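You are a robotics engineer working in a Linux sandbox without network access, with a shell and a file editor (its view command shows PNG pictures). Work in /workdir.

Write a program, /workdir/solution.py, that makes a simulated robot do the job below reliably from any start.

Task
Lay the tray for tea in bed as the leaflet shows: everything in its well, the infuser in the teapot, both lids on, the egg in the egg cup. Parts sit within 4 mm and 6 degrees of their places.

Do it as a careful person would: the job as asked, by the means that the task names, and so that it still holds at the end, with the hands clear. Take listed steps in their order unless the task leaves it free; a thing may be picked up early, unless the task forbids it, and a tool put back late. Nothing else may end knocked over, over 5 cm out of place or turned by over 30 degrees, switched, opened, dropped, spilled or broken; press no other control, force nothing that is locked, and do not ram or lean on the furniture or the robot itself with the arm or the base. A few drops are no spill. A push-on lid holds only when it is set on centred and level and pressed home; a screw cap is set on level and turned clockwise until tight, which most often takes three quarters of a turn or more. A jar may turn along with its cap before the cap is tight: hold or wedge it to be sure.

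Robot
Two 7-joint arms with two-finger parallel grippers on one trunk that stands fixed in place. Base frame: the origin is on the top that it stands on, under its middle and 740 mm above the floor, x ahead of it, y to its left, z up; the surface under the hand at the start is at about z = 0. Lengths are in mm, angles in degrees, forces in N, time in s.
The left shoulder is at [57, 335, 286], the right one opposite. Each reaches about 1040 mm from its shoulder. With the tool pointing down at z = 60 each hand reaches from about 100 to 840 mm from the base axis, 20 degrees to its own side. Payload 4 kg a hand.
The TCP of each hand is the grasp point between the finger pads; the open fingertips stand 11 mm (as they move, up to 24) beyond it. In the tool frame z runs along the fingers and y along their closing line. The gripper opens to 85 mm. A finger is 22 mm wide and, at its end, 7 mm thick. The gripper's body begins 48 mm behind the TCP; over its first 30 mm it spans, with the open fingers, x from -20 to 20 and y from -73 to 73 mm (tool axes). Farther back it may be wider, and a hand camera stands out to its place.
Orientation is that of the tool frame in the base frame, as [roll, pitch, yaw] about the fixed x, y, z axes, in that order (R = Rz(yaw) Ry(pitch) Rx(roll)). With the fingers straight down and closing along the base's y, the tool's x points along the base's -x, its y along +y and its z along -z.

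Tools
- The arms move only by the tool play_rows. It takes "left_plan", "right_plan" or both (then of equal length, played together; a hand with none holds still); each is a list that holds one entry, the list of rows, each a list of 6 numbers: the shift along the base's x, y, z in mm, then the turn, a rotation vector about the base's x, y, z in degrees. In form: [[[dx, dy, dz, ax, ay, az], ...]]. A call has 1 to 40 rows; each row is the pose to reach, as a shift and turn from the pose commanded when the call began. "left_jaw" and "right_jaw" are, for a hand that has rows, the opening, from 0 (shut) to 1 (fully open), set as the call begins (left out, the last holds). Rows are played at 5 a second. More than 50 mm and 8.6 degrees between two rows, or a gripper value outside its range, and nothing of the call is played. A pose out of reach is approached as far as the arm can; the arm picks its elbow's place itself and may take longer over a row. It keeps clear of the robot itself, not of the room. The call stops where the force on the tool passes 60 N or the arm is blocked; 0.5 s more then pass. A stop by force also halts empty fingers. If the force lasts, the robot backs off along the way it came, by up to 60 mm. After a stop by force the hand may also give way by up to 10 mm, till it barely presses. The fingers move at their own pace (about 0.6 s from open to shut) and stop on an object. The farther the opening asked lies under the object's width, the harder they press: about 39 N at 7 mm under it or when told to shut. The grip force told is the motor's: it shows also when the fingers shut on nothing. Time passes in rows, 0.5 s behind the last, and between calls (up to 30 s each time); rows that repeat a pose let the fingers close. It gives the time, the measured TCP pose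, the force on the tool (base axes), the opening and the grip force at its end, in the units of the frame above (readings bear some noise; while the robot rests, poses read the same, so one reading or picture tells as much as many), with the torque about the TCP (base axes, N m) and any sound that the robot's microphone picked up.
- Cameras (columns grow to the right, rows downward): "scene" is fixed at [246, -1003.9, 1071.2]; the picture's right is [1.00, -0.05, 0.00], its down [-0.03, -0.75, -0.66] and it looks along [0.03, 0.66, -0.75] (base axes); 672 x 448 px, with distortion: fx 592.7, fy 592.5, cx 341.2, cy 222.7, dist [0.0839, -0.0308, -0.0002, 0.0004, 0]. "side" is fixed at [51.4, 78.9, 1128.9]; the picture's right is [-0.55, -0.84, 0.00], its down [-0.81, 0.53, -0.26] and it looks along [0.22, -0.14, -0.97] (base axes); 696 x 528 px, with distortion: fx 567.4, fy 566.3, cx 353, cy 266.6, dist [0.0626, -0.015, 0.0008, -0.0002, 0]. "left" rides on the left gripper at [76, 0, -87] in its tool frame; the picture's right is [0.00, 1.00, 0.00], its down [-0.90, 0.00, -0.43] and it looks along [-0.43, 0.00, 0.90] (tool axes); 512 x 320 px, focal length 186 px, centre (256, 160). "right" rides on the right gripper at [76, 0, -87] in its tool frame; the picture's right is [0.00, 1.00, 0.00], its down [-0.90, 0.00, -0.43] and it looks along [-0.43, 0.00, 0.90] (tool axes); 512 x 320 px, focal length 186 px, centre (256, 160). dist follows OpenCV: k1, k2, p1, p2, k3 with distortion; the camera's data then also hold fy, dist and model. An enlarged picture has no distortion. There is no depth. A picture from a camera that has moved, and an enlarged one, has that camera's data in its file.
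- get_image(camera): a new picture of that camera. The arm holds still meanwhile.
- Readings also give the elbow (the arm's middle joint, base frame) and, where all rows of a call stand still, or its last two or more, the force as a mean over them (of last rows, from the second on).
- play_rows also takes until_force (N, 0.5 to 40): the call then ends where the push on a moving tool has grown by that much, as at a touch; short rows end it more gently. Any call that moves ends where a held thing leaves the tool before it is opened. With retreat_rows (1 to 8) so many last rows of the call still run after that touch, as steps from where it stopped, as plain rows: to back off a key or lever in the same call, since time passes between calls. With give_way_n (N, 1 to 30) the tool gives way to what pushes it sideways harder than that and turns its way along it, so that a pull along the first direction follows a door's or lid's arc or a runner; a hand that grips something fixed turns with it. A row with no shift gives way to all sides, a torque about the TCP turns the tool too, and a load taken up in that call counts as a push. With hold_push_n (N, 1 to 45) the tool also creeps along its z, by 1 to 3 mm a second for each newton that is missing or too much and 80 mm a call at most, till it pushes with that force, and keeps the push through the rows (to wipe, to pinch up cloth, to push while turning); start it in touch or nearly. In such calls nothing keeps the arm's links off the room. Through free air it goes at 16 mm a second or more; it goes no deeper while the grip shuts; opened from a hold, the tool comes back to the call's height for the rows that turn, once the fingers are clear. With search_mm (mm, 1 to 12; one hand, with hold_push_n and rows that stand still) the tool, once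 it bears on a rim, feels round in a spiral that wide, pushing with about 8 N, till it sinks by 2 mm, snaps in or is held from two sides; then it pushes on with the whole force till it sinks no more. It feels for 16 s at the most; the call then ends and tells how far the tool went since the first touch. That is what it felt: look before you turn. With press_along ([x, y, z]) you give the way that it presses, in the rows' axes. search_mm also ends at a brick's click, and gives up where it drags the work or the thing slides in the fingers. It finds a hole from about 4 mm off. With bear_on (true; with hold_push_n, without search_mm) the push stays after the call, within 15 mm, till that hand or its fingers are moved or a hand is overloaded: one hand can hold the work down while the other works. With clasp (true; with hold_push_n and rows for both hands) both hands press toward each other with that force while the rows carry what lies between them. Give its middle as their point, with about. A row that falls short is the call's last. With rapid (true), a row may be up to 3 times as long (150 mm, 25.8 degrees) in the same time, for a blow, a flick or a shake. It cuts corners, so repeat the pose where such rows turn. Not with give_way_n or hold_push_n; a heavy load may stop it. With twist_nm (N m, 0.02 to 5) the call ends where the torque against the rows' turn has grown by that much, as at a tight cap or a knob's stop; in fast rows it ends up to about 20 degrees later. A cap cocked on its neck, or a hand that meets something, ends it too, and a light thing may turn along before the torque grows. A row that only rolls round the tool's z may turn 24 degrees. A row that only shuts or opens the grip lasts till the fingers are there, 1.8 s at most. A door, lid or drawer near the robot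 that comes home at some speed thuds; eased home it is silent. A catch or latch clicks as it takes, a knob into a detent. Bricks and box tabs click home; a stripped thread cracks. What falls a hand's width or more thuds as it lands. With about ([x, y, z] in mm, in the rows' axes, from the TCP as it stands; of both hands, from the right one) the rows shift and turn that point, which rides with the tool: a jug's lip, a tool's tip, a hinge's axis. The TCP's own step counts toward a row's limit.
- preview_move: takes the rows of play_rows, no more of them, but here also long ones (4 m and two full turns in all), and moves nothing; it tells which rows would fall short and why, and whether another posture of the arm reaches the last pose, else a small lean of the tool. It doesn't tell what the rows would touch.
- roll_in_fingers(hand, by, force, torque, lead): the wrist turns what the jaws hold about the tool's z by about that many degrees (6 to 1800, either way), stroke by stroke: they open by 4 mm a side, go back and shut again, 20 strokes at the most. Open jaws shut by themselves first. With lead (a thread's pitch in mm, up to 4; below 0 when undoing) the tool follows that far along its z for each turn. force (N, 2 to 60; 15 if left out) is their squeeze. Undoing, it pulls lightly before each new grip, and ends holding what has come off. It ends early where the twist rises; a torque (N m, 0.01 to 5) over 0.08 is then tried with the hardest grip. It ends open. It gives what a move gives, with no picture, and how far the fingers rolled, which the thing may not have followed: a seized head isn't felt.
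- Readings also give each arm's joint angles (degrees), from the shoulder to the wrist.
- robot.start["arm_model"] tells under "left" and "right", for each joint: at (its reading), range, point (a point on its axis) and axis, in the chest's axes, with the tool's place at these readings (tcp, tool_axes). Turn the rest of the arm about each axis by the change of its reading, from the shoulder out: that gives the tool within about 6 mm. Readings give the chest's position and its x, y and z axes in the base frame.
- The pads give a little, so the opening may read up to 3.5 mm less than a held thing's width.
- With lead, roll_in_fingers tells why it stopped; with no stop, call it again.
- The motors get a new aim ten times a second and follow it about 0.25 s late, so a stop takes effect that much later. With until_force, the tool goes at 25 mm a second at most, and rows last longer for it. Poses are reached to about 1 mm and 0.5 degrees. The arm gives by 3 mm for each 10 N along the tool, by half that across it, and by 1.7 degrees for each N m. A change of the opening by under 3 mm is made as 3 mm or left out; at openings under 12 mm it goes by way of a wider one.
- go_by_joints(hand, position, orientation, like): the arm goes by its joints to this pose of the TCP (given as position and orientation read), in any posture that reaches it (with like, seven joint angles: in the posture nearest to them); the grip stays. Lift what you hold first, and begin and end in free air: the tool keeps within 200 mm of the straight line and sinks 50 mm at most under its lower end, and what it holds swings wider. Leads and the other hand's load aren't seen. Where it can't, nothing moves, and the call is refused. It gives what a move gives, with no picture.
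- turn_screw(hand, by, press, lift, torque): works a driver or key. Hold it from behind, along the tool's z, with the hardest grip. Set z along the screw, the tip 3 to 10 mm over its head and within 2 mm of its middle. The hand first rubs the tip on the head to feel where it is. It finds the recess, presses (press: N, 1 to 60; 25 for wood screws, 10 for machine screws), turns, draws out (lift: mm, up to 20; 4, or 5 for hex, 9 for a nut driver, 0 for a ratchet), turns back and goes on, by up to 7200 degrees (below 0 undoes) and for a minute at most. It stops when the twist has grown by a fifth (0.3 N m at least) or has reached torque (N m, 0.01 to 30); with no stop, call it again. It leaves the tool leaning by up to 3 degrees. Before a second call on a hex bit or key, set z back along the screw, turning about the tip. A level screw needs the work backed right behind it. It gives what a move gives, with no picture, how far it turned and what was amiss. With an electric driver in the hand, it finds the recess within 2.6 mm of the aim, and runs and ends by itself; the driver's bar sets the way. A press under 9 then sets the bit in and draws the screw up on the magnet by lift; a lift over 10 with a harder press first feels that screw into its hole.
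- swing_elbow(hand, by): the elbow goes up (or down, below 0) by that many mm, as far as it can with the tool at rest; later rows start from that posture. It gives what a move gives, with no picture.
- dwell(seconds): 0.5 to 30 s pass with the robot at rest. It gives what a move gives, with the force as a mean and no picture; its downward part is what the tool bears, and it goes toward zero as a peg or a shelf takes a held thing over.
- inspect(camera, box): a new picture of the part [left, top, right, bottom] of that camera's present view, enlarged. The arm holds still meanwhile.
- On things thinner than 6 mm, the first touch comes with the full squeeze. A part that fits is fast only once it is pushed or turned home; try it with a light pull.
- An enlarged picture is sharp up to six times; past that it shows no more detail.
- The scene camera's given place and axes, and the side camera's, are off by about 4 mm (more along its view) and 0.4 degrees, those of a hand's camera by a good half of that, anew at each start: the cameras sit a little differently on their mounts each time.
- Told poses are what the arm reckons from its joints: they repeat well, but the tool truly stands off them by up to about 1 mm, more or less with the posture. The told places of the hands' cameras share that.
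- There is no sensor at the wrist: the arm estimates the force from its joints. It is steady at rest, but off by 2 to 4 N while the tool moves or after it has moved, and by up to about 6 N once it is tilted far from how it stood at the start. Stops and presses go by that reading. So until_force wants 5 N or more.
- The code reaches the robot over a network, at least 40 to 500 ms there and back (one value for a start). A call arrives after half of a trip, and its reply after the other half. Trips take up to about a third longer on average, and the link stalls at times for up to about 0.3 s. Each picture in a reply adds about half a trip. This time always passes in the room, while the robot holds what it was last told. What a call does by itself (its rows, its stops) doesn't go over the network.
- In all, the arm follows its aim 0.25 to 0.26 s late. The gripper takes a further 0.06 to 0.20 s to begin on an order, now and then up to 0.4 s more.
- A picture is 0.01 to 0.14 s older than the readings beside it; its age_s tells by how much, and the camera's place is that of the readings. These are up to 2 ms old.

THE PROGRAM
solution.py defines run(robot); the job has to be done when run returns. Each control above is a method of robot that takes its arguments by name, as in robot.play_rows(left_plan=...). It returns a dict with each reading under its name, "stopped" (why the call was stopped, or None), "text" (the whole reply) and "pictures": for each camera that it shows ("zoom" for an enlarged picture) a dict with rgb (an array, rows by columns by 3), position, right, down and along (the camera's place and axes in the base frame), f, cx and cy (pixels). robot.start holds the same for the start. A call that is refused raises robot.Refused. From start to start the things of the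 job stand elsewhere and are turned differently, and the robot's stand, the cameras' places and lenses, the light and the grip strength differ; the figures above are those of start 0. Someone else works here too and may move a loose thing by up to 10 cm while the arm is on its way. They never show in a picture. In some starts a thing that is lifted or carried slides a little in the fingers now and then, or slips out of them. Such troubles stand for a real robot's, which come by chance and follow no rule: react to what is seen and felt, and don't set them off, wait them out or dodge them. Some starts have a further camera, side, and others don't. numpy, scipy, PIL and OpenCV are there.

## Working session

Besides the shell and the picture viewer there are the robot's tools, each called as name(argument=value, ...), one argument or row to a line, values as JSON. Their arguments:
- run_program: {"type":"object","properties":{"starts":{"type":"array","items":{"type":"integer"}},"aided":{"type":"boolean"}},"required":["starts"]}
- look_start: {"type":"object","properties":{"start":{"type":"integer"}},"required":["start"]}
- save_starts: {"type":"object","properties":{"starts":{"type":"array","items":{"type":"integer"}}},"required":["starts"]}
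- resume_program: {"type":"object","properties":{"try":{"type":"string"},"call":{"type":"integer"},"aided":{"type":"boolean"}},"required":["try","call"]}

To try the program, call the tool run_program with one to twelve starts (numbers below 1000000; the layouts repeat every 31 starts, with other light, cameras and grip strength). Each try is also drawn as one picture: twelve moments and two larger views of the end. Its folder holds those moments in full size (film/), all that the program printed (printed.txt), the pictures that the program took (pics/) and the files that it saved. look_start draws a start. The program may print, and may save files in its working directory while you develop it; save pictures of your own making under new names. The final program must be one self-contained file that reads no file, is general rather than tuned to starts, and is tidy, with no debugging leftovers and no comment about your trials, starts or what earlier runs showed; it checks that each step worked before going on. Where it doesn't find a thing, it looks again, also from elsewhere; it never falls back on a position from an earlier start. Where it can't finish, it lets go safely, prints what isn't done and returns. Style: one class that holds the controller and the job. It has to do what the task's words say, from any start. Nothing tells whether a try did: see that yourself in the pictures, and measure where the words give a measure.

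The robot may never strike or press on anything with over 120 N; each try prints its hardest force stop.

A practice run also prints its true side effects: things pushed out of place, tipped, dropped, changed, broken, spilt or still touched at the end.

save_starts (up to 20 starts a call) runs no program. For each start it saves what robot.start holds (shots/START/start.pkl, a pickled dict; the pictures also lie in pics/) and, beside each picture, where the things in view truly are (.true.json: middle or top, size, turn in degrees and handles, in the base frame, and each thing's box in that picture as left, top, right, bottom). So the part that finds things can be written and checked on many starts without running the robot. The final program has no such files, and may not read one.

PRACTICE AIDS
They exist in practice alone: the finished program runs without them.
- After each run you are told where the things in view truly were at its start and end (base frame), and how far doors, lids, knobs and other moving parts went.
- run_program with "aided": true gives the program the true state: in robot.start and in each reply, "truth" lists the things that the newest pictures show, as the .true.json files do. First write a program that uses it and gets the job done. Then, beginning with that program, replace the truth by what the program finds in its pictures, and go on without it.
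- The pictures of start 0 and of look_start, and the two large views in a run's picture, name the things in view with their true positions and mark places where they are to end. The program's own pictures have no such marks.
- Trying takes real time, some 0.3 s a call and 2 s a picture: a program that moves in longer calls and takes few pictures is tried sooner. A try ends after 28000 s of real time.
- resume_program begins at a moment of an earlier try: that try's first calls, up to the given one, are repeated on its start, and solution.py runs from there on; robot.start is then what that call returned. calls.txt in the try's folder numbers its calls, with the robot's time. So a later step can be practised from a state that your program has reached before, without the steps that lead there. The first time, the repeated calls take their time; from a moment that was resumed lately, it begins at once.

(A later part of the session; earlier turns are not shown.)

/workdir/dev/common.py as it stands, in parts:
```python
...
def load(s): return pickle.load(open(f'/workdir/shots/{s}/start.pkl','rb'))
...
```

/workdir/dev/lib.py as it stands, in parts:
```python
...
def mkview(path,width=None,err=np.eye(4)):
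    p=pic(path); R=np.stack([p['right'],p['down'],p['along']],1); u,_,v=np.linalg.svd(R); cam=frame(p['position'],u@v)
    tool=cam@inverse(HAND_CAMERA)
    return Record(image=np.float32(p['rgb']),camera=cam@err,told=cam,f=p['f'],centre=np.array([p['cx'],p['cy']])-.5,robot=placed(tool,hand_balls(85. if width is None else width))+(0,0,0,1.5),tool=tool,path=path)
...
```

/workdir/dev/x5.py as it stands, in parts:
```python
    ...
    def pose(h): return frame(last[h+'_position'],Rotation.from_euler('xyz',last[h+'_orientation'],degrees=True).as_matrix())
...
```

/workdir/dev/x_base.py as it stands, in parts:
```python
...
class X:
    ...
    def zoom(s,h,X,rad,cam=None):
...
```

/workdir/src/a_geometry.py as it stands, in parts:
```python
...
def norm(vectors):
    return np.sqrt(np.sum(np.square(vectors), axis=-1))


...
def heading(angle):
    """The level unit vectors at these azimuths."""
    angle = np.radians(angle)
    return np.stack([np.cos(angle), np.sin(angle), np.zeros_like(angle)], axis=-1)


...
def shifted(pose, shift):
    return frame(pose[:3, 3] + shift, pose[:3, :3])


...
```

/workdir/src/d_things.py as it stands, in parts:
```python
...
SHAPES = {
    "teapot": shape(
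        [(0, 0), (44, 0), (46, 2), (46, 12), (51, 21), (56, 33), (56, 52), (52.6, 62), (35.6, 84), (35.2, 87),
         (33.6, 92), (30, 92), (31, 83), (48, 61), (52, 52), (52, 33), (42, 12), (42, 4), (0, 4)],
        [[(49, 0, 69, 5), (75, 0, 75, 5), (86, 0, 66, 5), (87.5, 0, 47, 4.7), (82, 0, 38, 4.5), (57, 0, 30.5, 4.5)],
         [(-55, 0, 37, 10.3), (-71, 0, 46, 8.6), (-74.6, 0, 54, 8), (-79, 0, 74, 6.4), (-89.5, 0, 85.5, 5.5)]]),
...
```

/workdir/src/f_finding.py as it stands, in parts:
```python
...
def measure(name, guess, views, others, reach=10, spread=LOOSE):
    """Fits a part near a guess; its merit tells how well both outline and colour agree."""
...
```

```bash
cd /workdir; sed -n 346,700p src/h_*.py
```

```text
        return self.picture(hand, middle_of(name, self.things[name]), SHAPES[name].size + 8)

    def confirm(self, name, views, reach=10, spread=LOOSE):
        if not self.observe(name, views, reach, spread):
            self.lost.add(name)
            raise RuntimeError(f"the {name} isn't where it was")

    def study(self, name):
        """Looks at a part from close by, side after side, till its turn is known."""
        spec, pose, views = PARTS[name], self.things[name], []
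        first = 180 if spec.mark is None else azimuth(pose[:, 0]) + spec.mark
        for side, incline, reach in product(first + np.array([0, 110, -110, 180, 55, -55]), (45, 30), (240, 330)):
            middle = middle_of(name, self.things[name])
            if any(abs(wrapped(azimuth(view.camera[:3, 3] - middle) - side)) < 35 for view in views):
                continue
            if hand := self.look_from(middle, side + np.array([0, -15, 15, -30, 30]), incline, reach, self.others(name)):
                views.append(self.close_up(hand, name))
                self.confirm(name, views)
                if name not in self.unsure:
                    return
        if len(views) < 2:
            raise RuntimeError("it can't be seen well enough")
        self.unsure.discard(name)

    def watch(self, view, *known):
        """Finds again whatever a wide view shows to have left its place."""
        for name in set(self.things) & set(LOOKS) - set(known) - self.lost:
            pose, others = self.things[name], self.others(name)
            edges = gather(SHAPES[name], pose, [view], others, 6, "body")
            whole = len(outline(SHAPES[name], to_own(pose, view.camera[:3, 3]), "body"))
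            if edges and len(edges.place) > 0.7 * whole and nearest_edges(edges, np.zeros(6), 2)[0].mean() < 0.3:
                self.lost.add(name)
                self.spot([name], [view], pose[:3, 3])

    # -- planning

    def seat(self, name):
        """The pose that a part has in its place."""
        spec = PARTS[name]
        return standing(to_base(self.things[spec.host], spec.seat), azimuth(self.things["tray"][:, 0]))

    def in_place(self, name):
        if name == "tray":
            return True
        spec = PARTS[name]
        if name not in self.things or name in self.lost or not self.in_place(spec.host):
            return False
        pose, seat = self.things[name], self.seat(name)
        miss = middle_of(name, pose) - middle_of(name, seat)
        twist = wrapped(azimuth(pose[:, 0]) - azimuth(seat[:, 0]), spec.period) if spec.period else 0
        return norm(miss[:2]) < 2.8 and abs(miss[2]) < 2.8 and tilt(pose) < 4 and abs(twist) < 3.5

    def end_costs(self, pose, holds, width, ignore):
        """What it costs each hand to come down on a part at a pose in each hold, and its wrist's angle there."""
        tools = [pose @ grip for grip in holds.values()]
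        rooms = np.min([self.hand_gaps([shifted(tool, UP * rise) for tool in tools], width, ignore)
                        for rise in (0, 20, 45)], axis=0)
        costs = {}
        for hand, (key, tool, room) in product(HANDS, zip(holds, tools, rooms)):
            arm = self.arms[hand]
            if room > 2 and (angles := posture(arm, tool)) is not None:
                slack = np.min([angles - arm.limits[0], arm.limits[1] - angles], axis=0)
                reach = norm(tool[:2, 3] - arm.shoulder[:2])
                links = np.vstack(arm_balls(arm, angles))[2:]
                x, y, _, radius = links.T
                apart = min(gap(np.vstack([links, placed(tool, hand_balls(85)[-13:])]), self.resting[other(hand)]).min(),
                            np.min([self.bounds.far - x, self.bounds.left - y] - radius))
                if apart > 8:
                    cost = 70 / room + 100 / apart + 25 / slack.min() + 200 / slack[6] + reach / 60
                    costs[hand, key] = cost, angles[6]
        return costs

    def plans(self, name):
        """Ways to take a part to its place, the best first.

        A way that leaves it turned wrongly, to be gripped once more, comes last.
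        """
        spec, pose, seat = PARTS[name], self.things[name], self.seat(name)
        holds = grips(name, pose)
        taking = self.end_costs(pose, holds, spec.opening, [name])
        leaving = self.end_costs(seat, holds, spec.width + RELEASE, [name, *{spec.host} - {"tray"}])
        options = []
        for (hand, (side, lean, offset)), (cost, wrist) in taking.items():
            grip = holds[side, lean, offset]
            closing, pointing = pose[2, :3] @ grip[:3, 1:3]
            if abs(closing) > (0.45 if tilt(pose) < 45 else 0.15) or pointing > -0.4 \
                    or (room := finger_room(name, grip)) < 1.5:
                continue
            cost += 30 / room + 0.35 * abs(lean) + (0 if spec.mark is None else 0.03 * abs(wrapped(side - spec.mark)))
            for yaw in range(0, 360, 15):
                if end := leaving.get((hand, ((side + yaw) % 360, lean, offset))):
                    wrong = abs(wrapped(yaw, spec.period)) if spec.period else 0
                    total = cost + end[0] + 0.04 * abs(end[1] - wrist) + (150 + wrong if wrong else 0)
                    options.append((total, Record(name=name, hand=hand, grip=grip, yaw=yaw)))
        tried = []
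        for _, plan in sorted(options, key=lambda option: option[0]):
            likes = [each for each in tried if each.hand == plan.hand and abs(wrapped(each.yaw - plan.yaw)) < 40
                     and norm(turn_vector(each.grip @ inverse(plan.grip))) < 25]
            if len(likes) < 2 and len(tried) < 80:
                tried.append(plan)
                if self.feasible(plan):
                    yield plan

    def goal(self, plan):
        return self.seat(plan.name) @ standing((0, 0, 0), plan.yaw)

    def feasible(self, plan):
        """Plays a plan through in thought."""
        tool = self.things[plan.name] @ plan.grip
        angles = posture(self.arms[plan.hand], hovering(tool))
        if angles is not None:
            angles = self.clear_end(plan.hand, angles, straight(hovering(tool), tool, 15),
                                    PARTS[plan.name].opening, 1.9, [plan.name])
        return angles is not None and self.carry_path(plan, angles, self.goal(plan)) is not None

    def carry_path(self, load, angles, goal):
        """A low, clear way for the tool with a part in it, from these joint angles to over a goal; or None."""
        name, spec, arm = load.name, PARTS[load.name], self.arms[load.hand]
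        start, end, to_part = forward(arm, angles)[2], goal @ load.grip, inverse(load.grip)
        feet = [placed(tool @ to_part, SHAPES[name].skin)[:, 2].min() for tool in (start, end)]
        if len(SHAPES[name].balls) and self.room_gap(placed(goal, SHAPES[name].balls), [name]).min() < 0:
            return None
        for margin, height, bulge, long_way in product((16, 5), (55, 85, 120, 160, 200), (0, -80, 80), (False, True)):
            up = shifted(start, UP * max(height - feet[0], 18))
            over = shifted(end, UP * max(height - feet[1], spec.sink + 22))
            line = straight(up, over, 20, long_way)
            half = shifted(line[len(line) // 2], X * bulge)
            across = straight(up, half) + straight(half, over) if bulge else straight(up, over, 40, long_way)
            between = [pose for pair in zip([up] + across, across) for pose in straight(*pair, 20)]
            if self.load_gap(name, [tool @ to_part for tool in [up] + between]) < margin:
                continue
            lift = straight(start, up, 20)
            track = follow(arm, angles, lift + between + straight(over, end, 15))
            if track is None:
                continue
            carrying, lowering = track[len(lift) - 1:len(lift + between)], track[len(lift + between):]
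            if self.track_gap(load.hand, carrying, int(spec.width), [name]) > 0.7 * margin and self.track_gap(
                    load.hand, lowering, int(spec.width + RELEASE), [name, *{spec.host} - {"tray"}]) > 1.9:
                return lift + across
        return None

    # -- handling

    def pick(self, name):
        """Grips a part in a way that lets it reach its place."""
        spec = PARTS[name]
        for plan in self.plans(name):
            if abs(self.width(plan.hand) - spec.opening) > 3:
                self.set_jaw(plan.hand, spec.opening)
            if self.travel(plan.hand, hovering(self.things[name] @ plan.grip)):
                break
        else:
            raise RuntimeError("no grasp takes it to its place")
        hand, planned = plan.hand, self.things[name]
        wide = self.picture(hand)
        self.watch(wide, name)
        if not self.observe(name, [self.close_up(hand, name)]):
            self.lost.add(name)
            self.spot([name], [wide], planned[:3, 3])
            raise RuntimeError("it was moved")
        change = step_between(planned, self.things[name], middle_of(name, planned))
        if norm(change[:3]) > 6 or norm(change[3:]) > 8 or not self.feasible(plan):
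            raise RuntimeError("things stand otherwise than planned")
        tool = self.things[name] @ plan.grip
        above = at_height(tool, self.tools[hand][2, 3])
        self.move(hand, straight(self.tools[hand], above))
        self.play(hand, straight(self.tools[hand], shifted(tool, UP * 30), 12), until_force=7)
        for _ in range(3):
            self.confirm(name, [self.close_up(hand, name)], 6)
            tool = self.things[name] @ plan.grip
            if norm(tool[:3, 3] - self.tools[hand][:3, 3]) < 1.2:
                break
            level = at_height(tool, self.tools[hand][2, 3])
            self.play(hand, [*straight(self.tools[hand], level, 4), *straight(level, tool, 4)], until_force=7)
        if norm(tool[:3, 3] - self.tools[hand][:3, 3]) > 3:
            raise RuntimeError("the fingers didn't get round it")
        self.set_jaw(hand, spec.squeeze)
        if abs(self.readings[hand + "_gripper_width"] - spec.width) > 4:
            self.set_jaw(hand, spec.opening)
            self.lost.add(name)
            raise RuntimeError("the fingers didn't close on it as they should")
        self.load = Record(name=name, hand=hand, yaw=plan.yaw, home=self.things[name],
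                           grip=inverse(self.things[name]) @ self.tools[hand])

    def carry(self, goal):
        load = self.load
        path = self.carry_path(load, self.angles(load.hand), goal)
        if path is None:
            raise RuntimeError("there is no clear way to carry it")
        self.move(load.hand, path)

    def sight(self):
        """Measures the held part and its seat in the same pictures."""
        name, hand, host = self.load.name, self.load.hand, PARTS[self.load.name].host
        held, seat = middle_of(name, self.things[name]), middle_of(name, self.seat(name))
        views = [self.picture(hand), self.picture(hand, (held + seat) / 2, SHAPES[name].size + 8 + norm(held - seat) / 4)]
        if not (self.observe(name, views[1:]) or self.observe(name, views[1:], 22, 2.5 * np.array(LOOSE))):
            raise RuntimeError("it isn't seen in the fingers")
        tray = fit(SHAPES["tray"], self.things["tray"], views, self.others("tray"), 5, (1.5, 1.5, .4, .05, .05, .3))
        if tray.score < 0.15:
            raise RuntimeError("the tray isn't where it was")
        self.things["tray"] = tray.pose
        if host != "tray":
            self.confirm(host, views[1:], 5, SNUG)
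        return views[0]

    def put(self):
        """Lines the held part up over its seat, and lowers it till it is felt and seen to sit."""
        load = self.load
        name, hand, spec = load.name, load.hand, PARTS[load.name]
        self.watch(self.sight(), name, spec.host)
        for _ in range(4):
            for _ in range(3):
                entry = shifted(self.goal(load) @ load.grip, UP * (spec.sink + 6))
                level = at_height(entry, max(entry[2, 3], self.tools[hand][2, 3]))
                self.move(hand, straight(self.tools[hand], level, 20) + straight(level, entry, 15))
                self.sight()
                if norm(self.things[name][:2, 3] - self.goal(load)[:2, 3]) < 2.5 and tilt(self.things[name]) < 2.5:
                    break
            seated = self.goal(load) @ load.grip
            level = at_height(seated, self.tools[hand][2, 3])
            self.play(hand, straight(self.tools[hand], level, 2) + straight(level, shifted(seated, -2.5 * UP), 2.2),
                      until_force=6)
            self.observe(name, [self.close_up(hand, name)], 6)
            if self.things[name][2, 3] - self.goal(load)[2, 3] < min(spec.sink - 4.2, 14) and tilt(self.things[name]) < 4:
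                return
            self.move(hand, straight(self.tools[hand], shifted(self.tools[hand], UP * 8), 4))
        raise RuntimeError("it doesn't go into its seat")

    def release(self):
        """Opens the fingers a little, lifts the hand clear and looks at what it has left."""
        name, hand = self.load.name, self.load.hand
        self.load = None
        self.unsure.add(name)
        self.set_jaw(hand, PARTS[name].width + RELEASE)
        self.withdraw(hand)
        if not self.observe(name, [self.close_up(hand, name)], 14):
            self.lost.add(name)

    def withdraw(self, hand):
        tool = self.tools[hand]
        if tool[2, 3] < 200:
            path = straight(tool, hovering(tool), 15)
            while path and not follow(self.arms[hand], self.angles(hand), path):
                path.pop()
            self.move(hand, path)

    def put_back(self):
        """Sets the held part down where it came from, or else where it hangs."""
        load = self.load
        if path := self.carry_path(load, self.angles(load.hand), load.home):
            self.play(load.hand, path)
        tool = self.tools[load.hand]
        foot = placed(self.things[load.name], SHAPES[load.name].skin)[:, 2].min()
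        self.play(load.hand, straight(tool, shifted(tool, -UP * (foot + 2)), 3), until_force=6)
        self.release()

    def holding(self):
        """Whether the part is still between the fingers."""
        name, hand = self.load.name, self.load.hand
        self.set_jaw(hand, 0)
        return self.readings[hand + "_gripper_width"] > min(PARTS[name].width - 3.5, 0.6 * PARTS[name].width)

    def recover(self):
        """After a setback: leaves the hands empty and clear of the things."""
        if self.load and self.holding():
            self.put_back()
        elif self.load:
            self.lost.add(self.load.name)
            self.load = None
        for hand in set(HANDS) - self.parked:
            if self.tools[hand][2, 3] < HOVER_HEIGHT - 5:
                self.withdraw(hand)

    def lay(self, name):
        """Brings one part to its place."""
        for attempt in range(ATTEMPTS + 1):
            try:
                if name not in self.things or name in self.lost:
                    self.search(name)
                if name in self.unsure and (PARTS[name].period or name == "egg"):
                    self.study(name)
                if self.in_place(name) or attempt == ATTEMPTS:
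                    return
                self.pick(name)
                self.carry(self.goal(self.load))
                self.put()
                self.release()
            except (RuntimeError, self.robot.Refused) as setback:
                print(f"{name}: {setback}")
                self.recover()

    def review(self):
        """Looks the tray over from two sides, and measures every part that shows."""
        middle, views = self.things["tray"][:3, 3] + UP * 50, []
        for first in (180, 90, -90):
            if hand := self.look_from(middle, first + np.array([0, -25, 25]), 25, 330, []):
                views.append(self.picture(hand, middle, 190))
        for name in PARTS:
            if views and name != "infuser" and self.in_place(name) and not self.observe(name, views, 8, SNUG):
                self.lost.add(name)

    def work(self):
        try:
            self.survey()
            for _ in range(3):
                for name, spec in PARTS.items():
                    if self.in_place(spec.host) and not self.in_place(name):
                        self.lay(name)
                self.review()
                if all(map(self.in_place, PARTS)):
                    break
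        except (RuntimeError, self.robot.Refused) as setback:
            print(f"Stopped: {setback}")
        for hand in HANDS:
            try:
                self.park(hand)
            except (RuntimeError, self.robot.Refused) as setback:
                print(f"Not parked: {setback}")
        missing = [name for name in PARTS if not self.in_place(name)]
        print("Not in place: " + ", ".join(missing) if missing else "The tray is laid.")


def run(robot):
    TeaTray(robot).work()
```

```bash
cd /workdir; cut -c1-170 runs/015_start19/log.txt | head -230
```

```text
        p13 infuser ok s0.75 c0.89 n630 tilt 0.3 [ 489.7 -480.7    0.8] ERR [0.8 0.5 0.3] yaw -0.0 ttilt 0 
        p13 sugar pot ok s0.72 c0.78 n483 tilt 0.7 [ 356.  -486.4    1.7] ERR [ 0.  -0.1  1.7] yaw -0.5 ttilt 0 
        p13 sugar lid ok s0.69 c0.91 n277 tilt 1.4 [291.9 378.    8.8] ERR [-0.2  0.7  0.3] yaw -0.0 ttilt 0 
        p13 cup ok s0.67 c0.62 n807 tilt 0.4 [410.3 264.5   8.7] ERR [ 0.  -0.5  0.7] yaw -0.2 ttilt 0 
        p13 teapot lid ok s0.63 c0.89 n421 tilt 1.0 [ 242.5 -435.6    9.8] ERR [0.2 0.3 1.3] yaw 0.0 ttilt 0 
        p13 teapot ok s0.62 c0.61 n805 tilt 0.1 [ 389.4 -276.7    9. ] ERR [0.3 0.3 1. ] yaw -0.0 ttilt 0 
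        p13 timer ok s0.61 c0.86 n232 tilt 0.4 [314.4 310.2   7.9] ERR [ 0.2  0.2 -0.1] yaw 32.6 ttilt 0 
        p13 egg ring ok s0.58 c0.87 n345 tilt 6.6 [242.1 363.2   7.6]  
        p13 milk jug ok s0.56 c0.78 n506 tilt 0.2 [ 628.6 -402.9    2.9] ERR [0.2 0.3 2.9] yaw -0.1 ttilt 0 
        p13 egg cup ok s0.54 c0.67 n439 tilt 1.0 [321.5 237.8   7.1] ERR [ 1.1  0.7 -1.4] yaw -0.0 ttilt 0 
      spot ['teapot', 'infuser'] True lost set() []
73.0 namespace(far=np.float64(736.0), left=np.float64(584.0), right=np.float64(-616.0)) ERR [ 0.2 -0.2 -0.1] yaw -0.0 ttilt 0 ERR [-0.1  0.1 -0. ] yaw 0.4 ttilt 0 ERR [0.
   73 #33 p14 lay teapot
   73 #33 p14 pick teapot
        p15 teapot ok s0.61 c0.68 n356 tilt 0.3 [ 388.9 -276.5    8.9] ERR [-0.1  0.7  0.9] yaw -0.1 ttilt 0 
        p16 teapot ok s0.62 c0.65 n354 tilt 0.2 [ 388.7 -276.3    8.9] ERR [-0.3  0.9  0.9] yaw -0.1 ttilt 0 
        p17 teapot ok s0.65 c0.65 n316 tilt 0.2 [ 388.8 -276.4    8.9] ERR [-0.2  0.7  0.9] yaw -0.2 ttilt 0 
      jaw right 0 69.5 36.8 lean 0
  107 #42 p18 carry 
  111 #43 p18 put 
        p19 teapot ok s0.64 c0.63 n280 tilt 0.3 off [ 1.3  0.2 48.9  0.3] ERR [ 0.7 -0.2  0.8] yaw 0.3 ttilt 0 
        p21 teapot ok s0.65 c0.55 n280 tilt 0.1 off [-0.   0.2 13.9  0.1] ERR [0.6 0.2 1. ] yaw 0.0 ttilt 0 
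      ! #49 stopped in row 9 (right hand): the force on the tool changed by as much as was asked; the commanded pose now l []
        p22 teapot ok s0.65 c0.56 n284 tilt 0.2 off [-0.1 -0.3  0.8  0.1] ERR [ 0.9 -0.2  1. ] yaw -0.0 ttilt 0 
  117 #50 p23 release 
        p23 teapot ok s0.63 c0.61 n355 tilt 0.3 off [-0.4 -0.2  0.5  0.1] ERR [ 0.7 -0.1  0.7] yaw -0.0 ttilt 0 
  120 #53 p24 lay infuser
  120 #53 p24 pick infuser
        p25 infuser ok s0.76 c0.87 n214 tilt 0.5 [ 489.5 -480.1    0.2] ERR [ 0.7  0.9 -0.3] yaw -0.0 ttilt 0 
        p26 infuser ok s0.78 c0.83 n213 tilt 0.4 [ 489.5 -480.1    0.2] ERR [ 0.6  0.8 -0.3] yaw -0.0 ttilt 0 
        p27 infuser ok s0.79 c0.81 n219 tilt 0.3 [ 489.5 -479.9   -0. ] ERR [ 0.6  1.1 -0.5] yaw 0.0 ttilt 0 
      jaw right 0 66.9 36.8 lean 1
  138 #64 p28 carry 
  143 #65 p28 put 
        p29 infuser ok s0.73 c0.72 n204 tilt 1.6 off [ -2.1   2.3  73.3 165. ] ERR [ 0.2  0.8 -0.4] yaw 0.0 ttilt 2 
        p29 teapot ok s0.60 c0.45 n202 tilt 0.1 off [ 0.6 -0.6  0.4  0.2] ERR [0.2 0.3 0.5] yaw 0.2 ttilt 0 
        p31 infuser ok s0.75 c0.74 n204 tilt 0.1 off [  0.3  -0.6  58.1 164.9] ERR [-0.2  0.7  0.1] yaw -0.0 ttilt 0 
        p31 teapot ok s0.60 c0.41 n188 tilt 0.2 off [ 0.7 -0.7  0.6  0. ] ERR [0.2 0.2 1. ] yaw 0.1 ttilt 0 
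      ! #71 stopped in row 29 (right hand): the force on the tool changed by as much as was asked; the commanded pose now  []
        p32 infuser ok s0.74 c0.77 n152 tilt 0.7 off [ -0.6   0.4   0.1 164.9] ERR [-0.1 -0.  -0.5] yaw 0.0 ttilt 0 
  154 #72 p33 release 
        p33 infuser ok s0.79 c0.85 n183 tilt 0.7 off [ -1.9   0.3  -1.2 164.9] ERR [ 0.1  0.4 -0.7] yaw -0.0 ttilt 0 
  157 #75 p34 lay teapot lid
  157 #75 p34 pick teapot lid
        p35 teapot lid ok s0.67 c0.89 n164 tilt 1.6 [ 242.4 -435.7    8.4] ERR [ 0.6  0.7 -0.1] yaw -0.0 ttilt 0 
        p36 teapot lid ok s0.67 c0.76 n163 tilt 1.0 [ 242.2 -435.2    8.1] ERR [ 0.4  1.  -0.4] yaw 0.0 ttilt 0 
        p37 teapot lid ok s0.67 c0.58 n145 tilt 0.4 [ 242.3 -435.4    8.5] ERR [ 0.3  0.7 -0. ] yaw 0.0 ttilt 0 
      jaw right 0 19.6 36.9 lean 10
  175 #85 p38 carry 
  179 #86 p38 put 
        p39 teapot lid ok s0.67 c0.60 n127 tilt 0.6 off [  0.5   0.1  28.9 180. ] ERR [-0.1  0.8  0.2] yaw 0.0 ttilt 0 
        p39 infuser ok s0.65 c0.77 n78 tilt 0.6 off [ -1.8  -0.2  -1.1 164.9] ERR [-0.1  0.8 -0.6] yaw 0.0 ttilt 0 
        p41 teapot lid ok s0.62 c0.59 n128 tilt 0.4 off [ -0.    0.1  13.3 180. ] ERR [0.2 0.8 0.6] yaw -0.0 ttilt 0 
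        p41 infuser UNSEEN s0.79 c0.00 n51 tilt 0.6 off [ -1.8  -0.2  -1.1 164.9] ERR [-0.1  0.8 -0.6] yaw 0.0 ttilt 0 
teapot lid: the infuser isn't where it was
  182 #91 p42 recover 
  184 #92 p42 put_back 
      ! #94 stopped in row 18 (right hand): the force on the tool changed by as much as was asked; the commanded pose now  []
  192 #94 p42 release 
      jaw right 32 32.5 0.3 lean 9
        p42 teapot lid ok s0.67 c0.87 n162 tilt 1.5 [ 242.9 -435.7    8.6] ERR [1.1 0.7 0.1] yaw 0.0 ttilt 0 
  195 #97 p43 pick teapot lid
        p44 teapot lid ok s0.66 c0.90 n162 tilt 1.4 [ 242.9 -435.5    8. ] ERR [ 1.   0.9 -0.5] yaw 0.0 ttilt 0 
        p45 teapot lid ok s0.67 c0.79 n163 tilt 0.8 [ 242.9 -435.4    8.2] ERR [ 0.9  0.8 -0.3] yaw 0.0 ttilt 0 
        p46 teapot lid ok s0.65 c0.60 n146 tilt 0.3 [ 242.9 -435.4    8.5] ERR [0.9 0.7 0. ] yaw 0.0 ttilt 0 
      jaw right 0 19.6 36.6 lean 10
  209 #107 p47 carry 
  214 #108 p47 put 
        p48 teapot lid ok s0.64 c0.52 n128 tilt 0.9 off [ -0.2   1.5  29.6 165.1] ERR [ 0.1  0.7 -0.1] yaw -0.0 ttilt 0 
        p48 infuser ok s0.67 c0.78 n80 tilt 0.6 off [ -1.7  -0.1  -1.1 164.9] ERR [-0.2  0.7 -0.7] yaw 0.0 ttilt 0 
        p50 teapot lid ok s0.62 c0.60 n127 tilt 0.5 off [ -0.1  -1.5  12.5 165.1] ERR [ 0.7  0.3 -0.1] yaw 0.0 ttilt 0 
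        p50 infuser UNSEEN s0.80 c0.00 n49 tilt 0.6 off [ -1.7  -0.1  -1.1 164.9] ERR [-0.2  0.7 -0.7] yaw 0.0 ttilt 0 
teapot lid: the infuser isn't where it was
  218 #113 p51 recover 
  220 #114 p51 put_back 
      ! #116 stopped in row 18 (right hand): the force on the tool changed by as much as was asked; the commanded pose now  []
  228 #116 p51 release 
      jaw right 32 32.5 0.0 lean 10
        p51 teapot lid ok s0.66 c0.88 n162 tilt 1.7 [ 242.9 -435.     8.5] ERR [ 1.1  0.5 -0. ] yaw 0.0 ttilt 0 
  231 #119 p52 pick teapot lid
        p53 teapot lid ok s0.66 c0.90 n163 tilt 1.2 [ 243.  -435.1    8.2] ERR [ 1.1  0.2 -0.3] yaw -0.0 ttilt 0 
        p54 teapot lid ok s0.66 c0.79 n163 tilt 0.8 [ 242.9 -434.7    8.4] ERR [ 1.   0.5 -0.1] yaw 0.0 ttilt 0 
        p55 teapot lid ok s0.65 c0.60 n145 tilt 0.3 [ 243.1 -435.     8.6] ERR [1.1 0.  0.1] yaw 0.0 ttilt 0 
      jaw right 0 19.6 36.6 lean 10
  244 #129 p56 carry 
  248 #130 p56 put 
        p57 teapot lid ok s0.64 c0.63 n122 tilt 0.6 off [  0.3  -0.4  24.  165.3] ERR [0.4 0.9 0.4] yaw -0.0 ttilt 1 
        p57 infuser ok s0.66 c0.77 n69 tilt 0.6 off [ -1.8   0.   -1.1 164.9] ERR [-0.1  0.6 -0.6] yaw 0.0 ttilt 0 
        p59 teapot lid ok s0.63 c0.60 n122 tilt 0.3 off [  0.3   0.4  12.6 165. ] ERR [-0.1  0.4 -0. ] yaw 0.0 ttilt 0 
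        p59 infuser UNSEEN s0.68 c0.00 n53 tilt 0.6 off [ -1.8   0.   -1.1 164.9] ERR [-0.1  0.6 -0.6] yaw 0.0 ttilt 0 
teapot lid: the infuser isn't where it was
  251 #135 p60 recover 
  252 #136 p60 put_back 
      ! #138 stopped in row 28 (right hand): the force on the tool changed by as much as was asked; the commanded pose now  []
  263 #138 p60 release 
      jaw right 32 31.9 0.2 lean 10
        p60 teapot lid ok s0.66 c0.88 n163 tilt 1.4 [ 244.3 -433.9    8.4] ERR [ 1.4  0.5 -0.1] yaw 0.0 ttilt 0 
  267 #141 p61 pick teapot lid
        p62 teapot lid ok s0.65 c0.90 n162 tilt 1.3 [ 244.2 -433.9    8.5] ERR [ 1.3  0.5 -0. ] yaw 0.0 ttilt 0 
        p63 teapot lid ok s0.65 c0.80 n163 tilt 0.8 [ 243.9 -433.8    8.4] ERR [ 1.   0.4 -0.1] yaw -0.0 ttilt 0 
        p64 teapot lid ok s0.64 c0.64 n145 tilt 0.4 [ 244.3 -433.7    8.6] ERR [1.3 0.4 0.1] yaw -0.0 ttilt 0 
      jaw right 0 19.6 36.6 lean 10
  280 #151 p65 carry 
  285 #152 p65 put 
        p66 teapot lid ok s0.65 c0.57 n127 tilt 0.5 off [  0.5   0.5  28.6 164.8] ERR [-0.1  0.3  0. ] yaw 0.0 ttilt 0 
        p66 infuser ok s0.67 c0.78 n80 tilt 0.6 off [ -1.7  -0.2  -1.1 164.9] ERR [-0.2  0.9 -0.6] yaw 0.0 ttilt 0 
        p68 teapot lid ok s0.62 c0.55 n127 tilt 1.0 off [ -0.2  -0.3  13.  165.3] ERR [0.3 0.3 0.4] yaw -0.0 ttilt 0 
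        p68 infuser UNSEEN s0.78 c0.00 n50 tilt 0.6 off [ -1.7  -0.2  -1.1 164.9] ERR [-0.2  0.9 -0.6] yaw 0.0 ttilt 0 
teapot lid: the infuser isn't where it was
  287 #157 p69 recover 
  289 #158 p69 put_back 
      ! #160 stopped in row 18 (right hand): the force on the tool changed by as much as was asked; the commanded pose now  []
  297 #160 p69 release 
      jaw right 32 32.5 0.0 lean 9
        p69 teapot lid ok s0.65 c0.88 n162 tilt 1.5 [ 244.8 -433.7    8. ] ERR [ 0.9  0.7 -0.5] yaw 0.0 ttilt 0 
  300 #163 p70 pick teapot lid
        p71 teapot lid ok s0.65 c0.90 n162 tilt 1.3 [ 244.6 -433.8    8.5] ERR [0.7 0.6 0. ] yaw 0.0 ttilt 0 
        p72 teapot lid ok s0.65 c0.79 n162 tilt 0.9 [ 244.7 -433.5    8.5] ERR [0.8 0.8 0. ] yaw 0.0 ttilt 0 
        p73 teapot lid ok s0.64 c0.66 n146 tilt 0.3 [ 244.7 -433.6    8.7] ERR [0.7 0.5 0.2] yaw -0.0 ttilt 0 
      jaw right 0 19.6 36.9 lean 10
  313 #173 p74 carry 
  317 #174 p74 put 
        p75 teapot lid ok s0.66 c0.57 n129 tilt 0.7 off [  0.9   0.3  28.8 165. ] ERR [-0.5  0.5  0.2] yaw -0.0 ttilt 0 
        p75 infuser ok s0.66 c0.77 n78 tilt 0.6 off [ -1.6  -0.1  -1.  164.9] ERR [-0.3  0.7 -0.5] yaw 0.0 ttilt 0 
        p77 teapot lid ok s0.62 c0.52 n129 tilt 0.2 off [ -0.9  -0.3  13.2 164.9] ERR [ 0.6  0.3 -0.3] yaw 0.0 ttilt 1 
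        p77 infuser UNSEEN s0.77 c0.00 n49 tilt 0.6 off [ -1.6  -0.1  -1.  164.9] ERR [-0.3  0.7 -0.5] yaw 0.0 ttilt 0 
teapot lid: the infuser isn't where it was
  319 #179 p78 recover 
  321 #180 p78 put_back 
      ! #182 stopped in row 18 (right hand): the force on the tool changed by as much as was asked; the commanded pose now  []
  330 #182 p78 release 
      jaw right 32 32.5 0.0 lean 10
        p78 teapot lid ok s0.65 c0.89 n162 tilt 1.3 [ 244.8 -433.5    8.2] ERR [ 0.9  0.8 -0.3] yaw 0.0 ttilt 0 
  333 #185 p79 pick teapot lid
        p80 teapot lid ok s0.66 c0.89 n162 tilt 1.5 [ 244.5 -433.6    8.4] ERR [ 0.6  0.8 -0.1] yaw 0.0 ttilt 0 
        p81 teapot lid ok s0.65 c0.78 n163 tilt 0.8 [ 244.5 -433.4    8.5] ERR [ 0.5  0.8 -0. ] yaw 0.0 ttilt 0 
        p82 teapot lid ok s0.66 c0.68 n145 tilt 0.3 [ 244.7 -433.4    8.6] ERR [0.6 0.6 0.1] yaw 0.0 ttilt 0 
      jaw right 0 19.6 37.0 lean 10
  345 #195 p83 carry 
      ! #196 stopped in row 7 (right hand): the held thing left the tool; the commanded pose is now the measured one []
teapot lid: the right arm was stopped: stopped in row 7 (right hand): the held thing left the tool; the commanded pose is now the measured one
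  347 #196 p83 recover 
  348 #197 p83 search teapot lid
        p85 teapot lid ok s0.54 c0.91 n501 tilt 1.9 [ 267.4 -395.     8. ] ERR [-0.1 -0.8 -0.5] yaw -0.0 ttilt 0 
      spot ['teapot lid'] True lost {'infuser'} []
  358 #204 p86 lay sugar pot
  358 #204 p86 pick sugar pot
        p87 sugar pot ok s0.80 c0.66 n214 tilt 0.3 [ 356.  -486.     0.8] ERR [0.1 0.  0.8] yaw -0.5 ttilt 0 
        p88 sugar pot ok s0.77 c0.68 n211 tilt 0.2 [ 356.2 -485.7    0.8] ERR [0.3 0.3 0.8] yaw -0.5 ttilt 0 
        p89 sugar pot ok s0.73 c0.64 n205 tilt 0.0 [ 356.2 -485.7    0.7] ERR [0.2 0.3 0.7] yaw -0.5 ttilt 0 
      jaw right 0 56.4 36.7 lean 0
  376 #215 p90 carry 
  381 #216 p90 put 
        p91 sugar pot ok s0.68 c0.68 n190 tilt 0.2 off [ 0.8 -0.2 47.8 -0.2] ERR [-0.   0.9  0.5] yaw -0.2 ttilt 0 
        p93 sugar pot ok s0.70 c0.63 n190 tilt 0.3 off [-1.  -0.2 14.1  0.1] ERR [-0.4  0.9  0.5] yaw 0.2 ttilt 0 
      ! #222 stopped in row 9 (right hand): the force on the tool changed by as much as was asked; the commanded pose now l []
        p94 sugar pot ok s0.68 c0.65 n169 tilt 0.3 off [ 0.4  0.4  0.3 -0. ] ERR [0.1 0.9 0.6] yaw 0.3 ttilt 0 
  387 #223 p95 release 
        p95 sugar pot ok s0.80 c0.73 n197 tilt 0.3 off [ 0.7  0.   0.3 -0. ] ERR [0.4 0.5 0.6] yaw 0.3 ttilt 0 ?
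  390 #226 p96 study sugar pot
        p96 sugar pot ok s0.75 c0.80 n167 tilt 0.1 off [0.4 0.4 0.5 0.5] ERR [0.1 0.8 0.8] yaw 0.8 ttilt 0 
  397 #230 p97 lay milk jug
  397 #230 p97 pick milk jug
        p98 milk jug ok s0.62 c0.70 n257 tilt 0.1 [ 628.1 -402.4    1.2] ERR [-0.3  0.5  1.2] yaw -0.2 ttilt 0 
        p99 milk jug ok s0.64 c0.70 n250 tilt 0.2 [ 628.1 -402.5    1.6] ERR [-0.3  0.5  1.6] yaw -0.2 ttilt 0 
        p100 milk jug ok s0.63 c0.73 n239 tilt 0.2 [ 628.1 -402.1    1.8] ERR [-0.3  0.9  1.8] yaw -0.3 ttilt 0 
      jaw right 0 47.7 36.6 lean 0
  410 #239 p101 carry 
  416 #240 p101 put 
        p102 milk jug ok s0.61 c0.76 n225 tilt 0.6 off [ 1.2  1.1 78.6  0.2] ERR [1.  0.1 1.7] yaw -0.6 ttilt 0 
        p104 milk jug ok s0.63 c0.71 n224 tilt 0.1 off [ 0.2 -0.7 13.7 -0.1] ERR [ 1.8 -0.4  2.2] yaw -0.1 ttilt 0 
      ! #246 stopped in row 9 (right hand): the force on the tool changed by as much as was asked; the commanded pose now l []
        p105 milk jug ok s0.63 c0.70 n207 tilt 0.2 off [-0.3 -0.1  1.2  0. ] ERR [1.8 0.3 1.7] yaw -0.0 ttilt 0 
  422 #247 p106 release 
        p106 milk jug ok s0.62 c0.67 n243 tilt 0.3 off [-0.4 -0.   0.9  0.1] ERR [0.7 0.4 1.4] yaw 0.1 ttilt 0 
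  426 #250 p107 lay sugar lid
  426 #250 p107 pick sugar lid
        p108 sugar lid ok s0.70 c0.91 n151 tilt 0.0 [291.7 377.4   8.1] ERR [-0.3  0.4 -0.4] yaw 0.0 ttilt 0 
        p109 sugar lid ok s0.68 c0.91 n149 tilt 0.1 [291.9 377.1   8.2] ERR [-0.1  0.1 -0.3] yaw 0.0 ttilt 0 
        p110 sugar lid ok s0.67 c0.85 n126 tilt 0.1 [292.  377.1   8.5] ERR [-0.   0.1 -0. ] yaw 0.0 ttilt 0 
      jaw left 0 19.9 37.0 lean 10
  447 #262 p111 carry 
  453 #263 p111 put 
        p112 sugar lid ok s0.64 c0.71 n108 tilt 0.2 off [ 0.1  1.3 70.4 44.9] ERR [-0.  -0.6  0.6] yaw -0.0 ttilt 0 
        p112 sugar pot ok s0.76 c0.60 n170 tilt 0.2 off [0.5 1.1 0.2 0.9] ERR [0.8 0.3 0.8] yaw 0.8 ttilt 0 
        p114 sugar lid ok s0.64 c0.74 n109 tilt 1.9 off [ 0.6 -1.  13.3 45. ] ERR [ 0.2 -0.6  0.6] yaw -0.0 ttilt 2 
        p114 sugar pot ok s0.75 c0.35 n84 tilt 0.1 off [0.2 0.7 0.5 0.9] ERR [ 0.4 -0.1  1.2] yaw 0.8 ttilt 0 
      ! #269 stopped in row 8 (left hand): the force on the tool changed by as much as was asked; the commanded pose now li []
        p115 sugar lid ok s0.57 c0.73 n90 tilt 1.2 off [ 0.8  0.  -0.3 45.1] ERR [ 0.  -0.6  0.4] yaw -0.0 ttilt 0 
  460 #270 p116 release 
      jaw left 32 32.5 0.0 lean 11
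        p116 sugar lid ok s0.63 c0.90 n125 tilt 0.3 off [ 0.8  0.1 -0.7 45.1] ERR [ 0.1 -0.5  0. ] yaw -0.0 ttilt 0 
  464 #273 p117 lay timer
  464 #273 p117 pick timer
        p118 timer ok s0.59 c0.77 n162 tilt 0.1 [314.  310.1   7.7] ERR [-0.1  0.1 -0.3] yaw 2.0 ttilt 0 
timer: things stand otherwise than planned
  470 #277 p119 recover 
  470 #277 p119 pick timer
        p120 timer ok s0.61 c0.71 n158 tilt 0.1 [313.7 310.2   7.7] ERR [-0.4  0.2 -0.3] yaw 1.1 ttilt 0 
        p121 timer ok s0.60 c0.72 n166 tilt 0.1 [313.7 310.    7.5] ERR [-0.3  0.  -0.5] yaw 0.5 ttilt 0 
        p122 timer ok s0.63 c0.65 n177 tilt 0.2 [314.1 310.2   7.7] ERR [-0.   0.2 -0.3] yaw -0.1 ttilt 0 
      jaw left 0 31.9 36.6 lean 0
  481 #286 p123 carry 
  484 #287 p123 put 
        p124 timer ok s0.57 c0.45 n153 tilt 0.4 off [  0.6   0.1  47.7 120.2] ERR [ 0.2  0.  -0.6] yaw 1.0 ttilt 0 
        p126 timer ok s0.60 c0.40 n154 tilt 0.3 off [ -0.3  -0.   14.7 119.7] ERR [-0.1 -0.2 -0.1] yaw 0.5 ttilt 0 
      ! #293 stopped in row 9 (left hand): the force on the tool changed by as much as was asked; the commanded pose now li []
        p127 timer ok s0.56 c0.42 n140 tilt 0.3 off [  0.2  -0.    0.5 120. ] ERR [0.3 0.4 0.4] yaw 0.7 ttilt 0 
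  491 #294 p128 release 
        p128 timer ok s0.58 c0.53 n148 tilt 0.1 off [ -0.1   0.1   0.7 120.6] ERR [ 0.6 -0.4  0.6] yaw 1.3 ttilt 0 
  494 #297 p129 lay egg cup
  494 #297 p129 pick egg cup
        p130 egg cup ok s0.71 c0.70 n211 tilt 0.2 [320.8 237.7   7.5] ERR [ 0.8  0.6 -1. ] yaw -0.0 ttilt 0 
        p131 egg cup ok s0.69 c0.57 n216 tilt 0.2 [321.  237.6   7.6] ERR [ 1.1  0.5 -0.9] yaw -0.0 ttilt 0 
        p132 egg cup ok s0.71 c0.53 n213 tilt 0.2 [321.1 237.7   7.7] ERR [ 1.1  0.7 -0.8] yaw -0.0 ttilt 0 
      jaw left 0 50.4 36.6 lean 0
  508 #307 p133 carry 
  511 #308 p133 put 
        p134 egg cup ok s0.68 c0.57 n200 tilt 0.2 off [  0.1  -0.4 113.8  45.1] ERR [ 0.4  0.  -0.7] yaw 0.0 ttilt 0 
        p136 egg cup ok s0.73 c0.51 n201 tilt 0.3 off [ 0.1  0.5 14.2 45. ] ERR [ 0.9  0.  -0.5] yaw -0.0 ttilt 0 
      ! #314 stopped in row 9 (left hand): the force on the tool changed by as much as was asked; the commanded pose now li []
        p137 egg cup ok s0.74 c0.54 n185 tilt 0.5 off [-0.3 -0.1  0.7 45. ] ERR [ 0.4 -0.1 -0.4] yaw 0.0 ttilt 0 
  518 #315 p138 release 
        p138 egg cup ok s0.71 c0.69 n199 tilt 0.2 off [-0.4  0.2  0.8 45. ] ERR [ 0.5  0.2 -0.2] yaw 0.0 ttilt 0 
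  522 #318 p139 lay egg
  522 #318 p139 study egg
        p139 egg ok s0.88 c0.66 n75 tilt 1.9 [376.7 424.9   0.1] ERR [-1.1  1.2  0. ] yaw -0.0 ttilt 0 ?
        p140 egg ok s0.86 c0.68 n153 tilt 0.2 [376.9 424.9  -1. ] ERR [-0.1  1.  -1. ] yaw -0.0 ttilt 0 
  535 #325 p141 pick egg
        p142 egg ok s0.90 c0.68 n65 tilt 0.7 [376.8 424.9   0.5] ERR [0.1 1.  0.5] yaw -0.0 ttilt 0 
```

```bash
cd /workdir; cat >> dev/lib.py <<'EOF'
import pickle
def shots(run):
    "views of a harness run (lazy)"
    run=glob.glob('/workdir/runs/%s*'%run)[0] if not os.path.isdir(run) else run
    S=pickle.load(open(run+'/shots.pkl','rb')); fs=sorted(glob.glob(run+'/pics/*zoom.png'),key=lambda f:int(os.path.basename(f).split('_')[0]))
    def get(i):
        s=S[i]; v=mkview(fs[i][:-4],s['width']); v.camera=s['camera']; v.robot=s['robot']; v.balance=s['balance']; v.hand=s['hand']; v.things=s['things']; v.truth=s['truth']; return v
    return get,min(len(S),len(fs))
EOF
ls runs/015_start19/pics | wc -l; ls runs/015_start19/pics | head -4
cat > /tmp/ff.py <<'EOF'
exec(open('/workdir/dev/lib.py').read())
import re
get,N=shots('015'); print(N); rng=np.random.default_rng(0); R={}
for l in open('/workdir/runs/015_start19/log.txt'):
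    m=re.match(r' +p(\d+) ([a-z ]+?) (ok|UNSEEN)',l)
    if not m or int(m[1])<14 or int(m[1])>150 or 42<int(m[1])<85: continue
    v=get(int(m[1])); n=m[2]; oth=[(SHAPES[k],p) for k,p in v.things.items() if k!=n]
    t=measure(n,v.things[n],[v],oth); R.setdefault(n,[[],[]])[0].append((t.score,t.colour,t.count))
    for d in (25,40,70):
        s=measure(n,shifted(v.things[n],heading(rng.uniform(0,360))*d),[v],oth)
        if norm(s.pose[:3,3]-t.pose[:3,3])>5 and s.count>=30: R[n][1].append((s.score,s.colour,s.count))
for n,(a,b) in R.items():
    a=np.array(a); b=np.array(b); print(n,'true min',a.min(0),'false top',[tuple(x.round(2).tolist()) for x in b[np.argsort(-b[:,0])[:3]]],len(b))
EOF
time python /tmp/ff.py
```

```text
766
000_left.json
000_left.png
000_right.json
000_right.png
379
teapot true min [  0.58   0.42 166.  ] false top [(0.34, 0.3, 77.0), (0.28, 0.29, 89.0), (0.23, 0.27, 309.0)] 27
infuser true min [ 0.64  0.   53.  ] false top [(0.27, 0.7, 205.0), (0.25, 0.72, 156.0), (0.24, 0.02, 98.0)] 27
teapot lid true min [  0.13   0.18 127.  ] false top [(0.32, 0.35, 81.0), (0.3, 0.0, 60.0), (0.26, 0.0, 55.0)] 21
sugar pot true min [ 0.68  0.39 84.  ] false top [(0.36, 0.37, 167.0), (0.28, 0.02, 158.0), (0.23, 0.6, 109.0)] 29
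milk jug true min [  0.61   0.67 207.  ] false top [(0.29, 0.0, 110.0), (0.28, 0.07, 101.0), (0.23, 0.0, 117.0)] 21
sugar lid true min [ 0.57  0.71 90.  ] false top [(0.3, 0.0, 138.0), (0.23, 0.35, 80.0), (0.22, 0.0, 104.0)] 20
timer true min [  0.56   0.4  140.  ] false top [(0.33, 0.02, 115.0), (0.31, 0.35, 152.0), (0.28, 0.37, 156.0)] 22
egg cup true min [  0.63   0.51 137.  ] false top [(0.3, 0.51, 95.0), (0.27, 0.46, 171.0), (0.26, 0.0, 73.0)] 26
egg true min [ 0.71  0.29 31.  ] false top [(0.46, 0.48, 72.0), (0.39, 0.18, 70.0), (0.33, 0.11, 56.0)] 23
real	0m32.939s
user	0m34.570s
sys	0m0.308s
```

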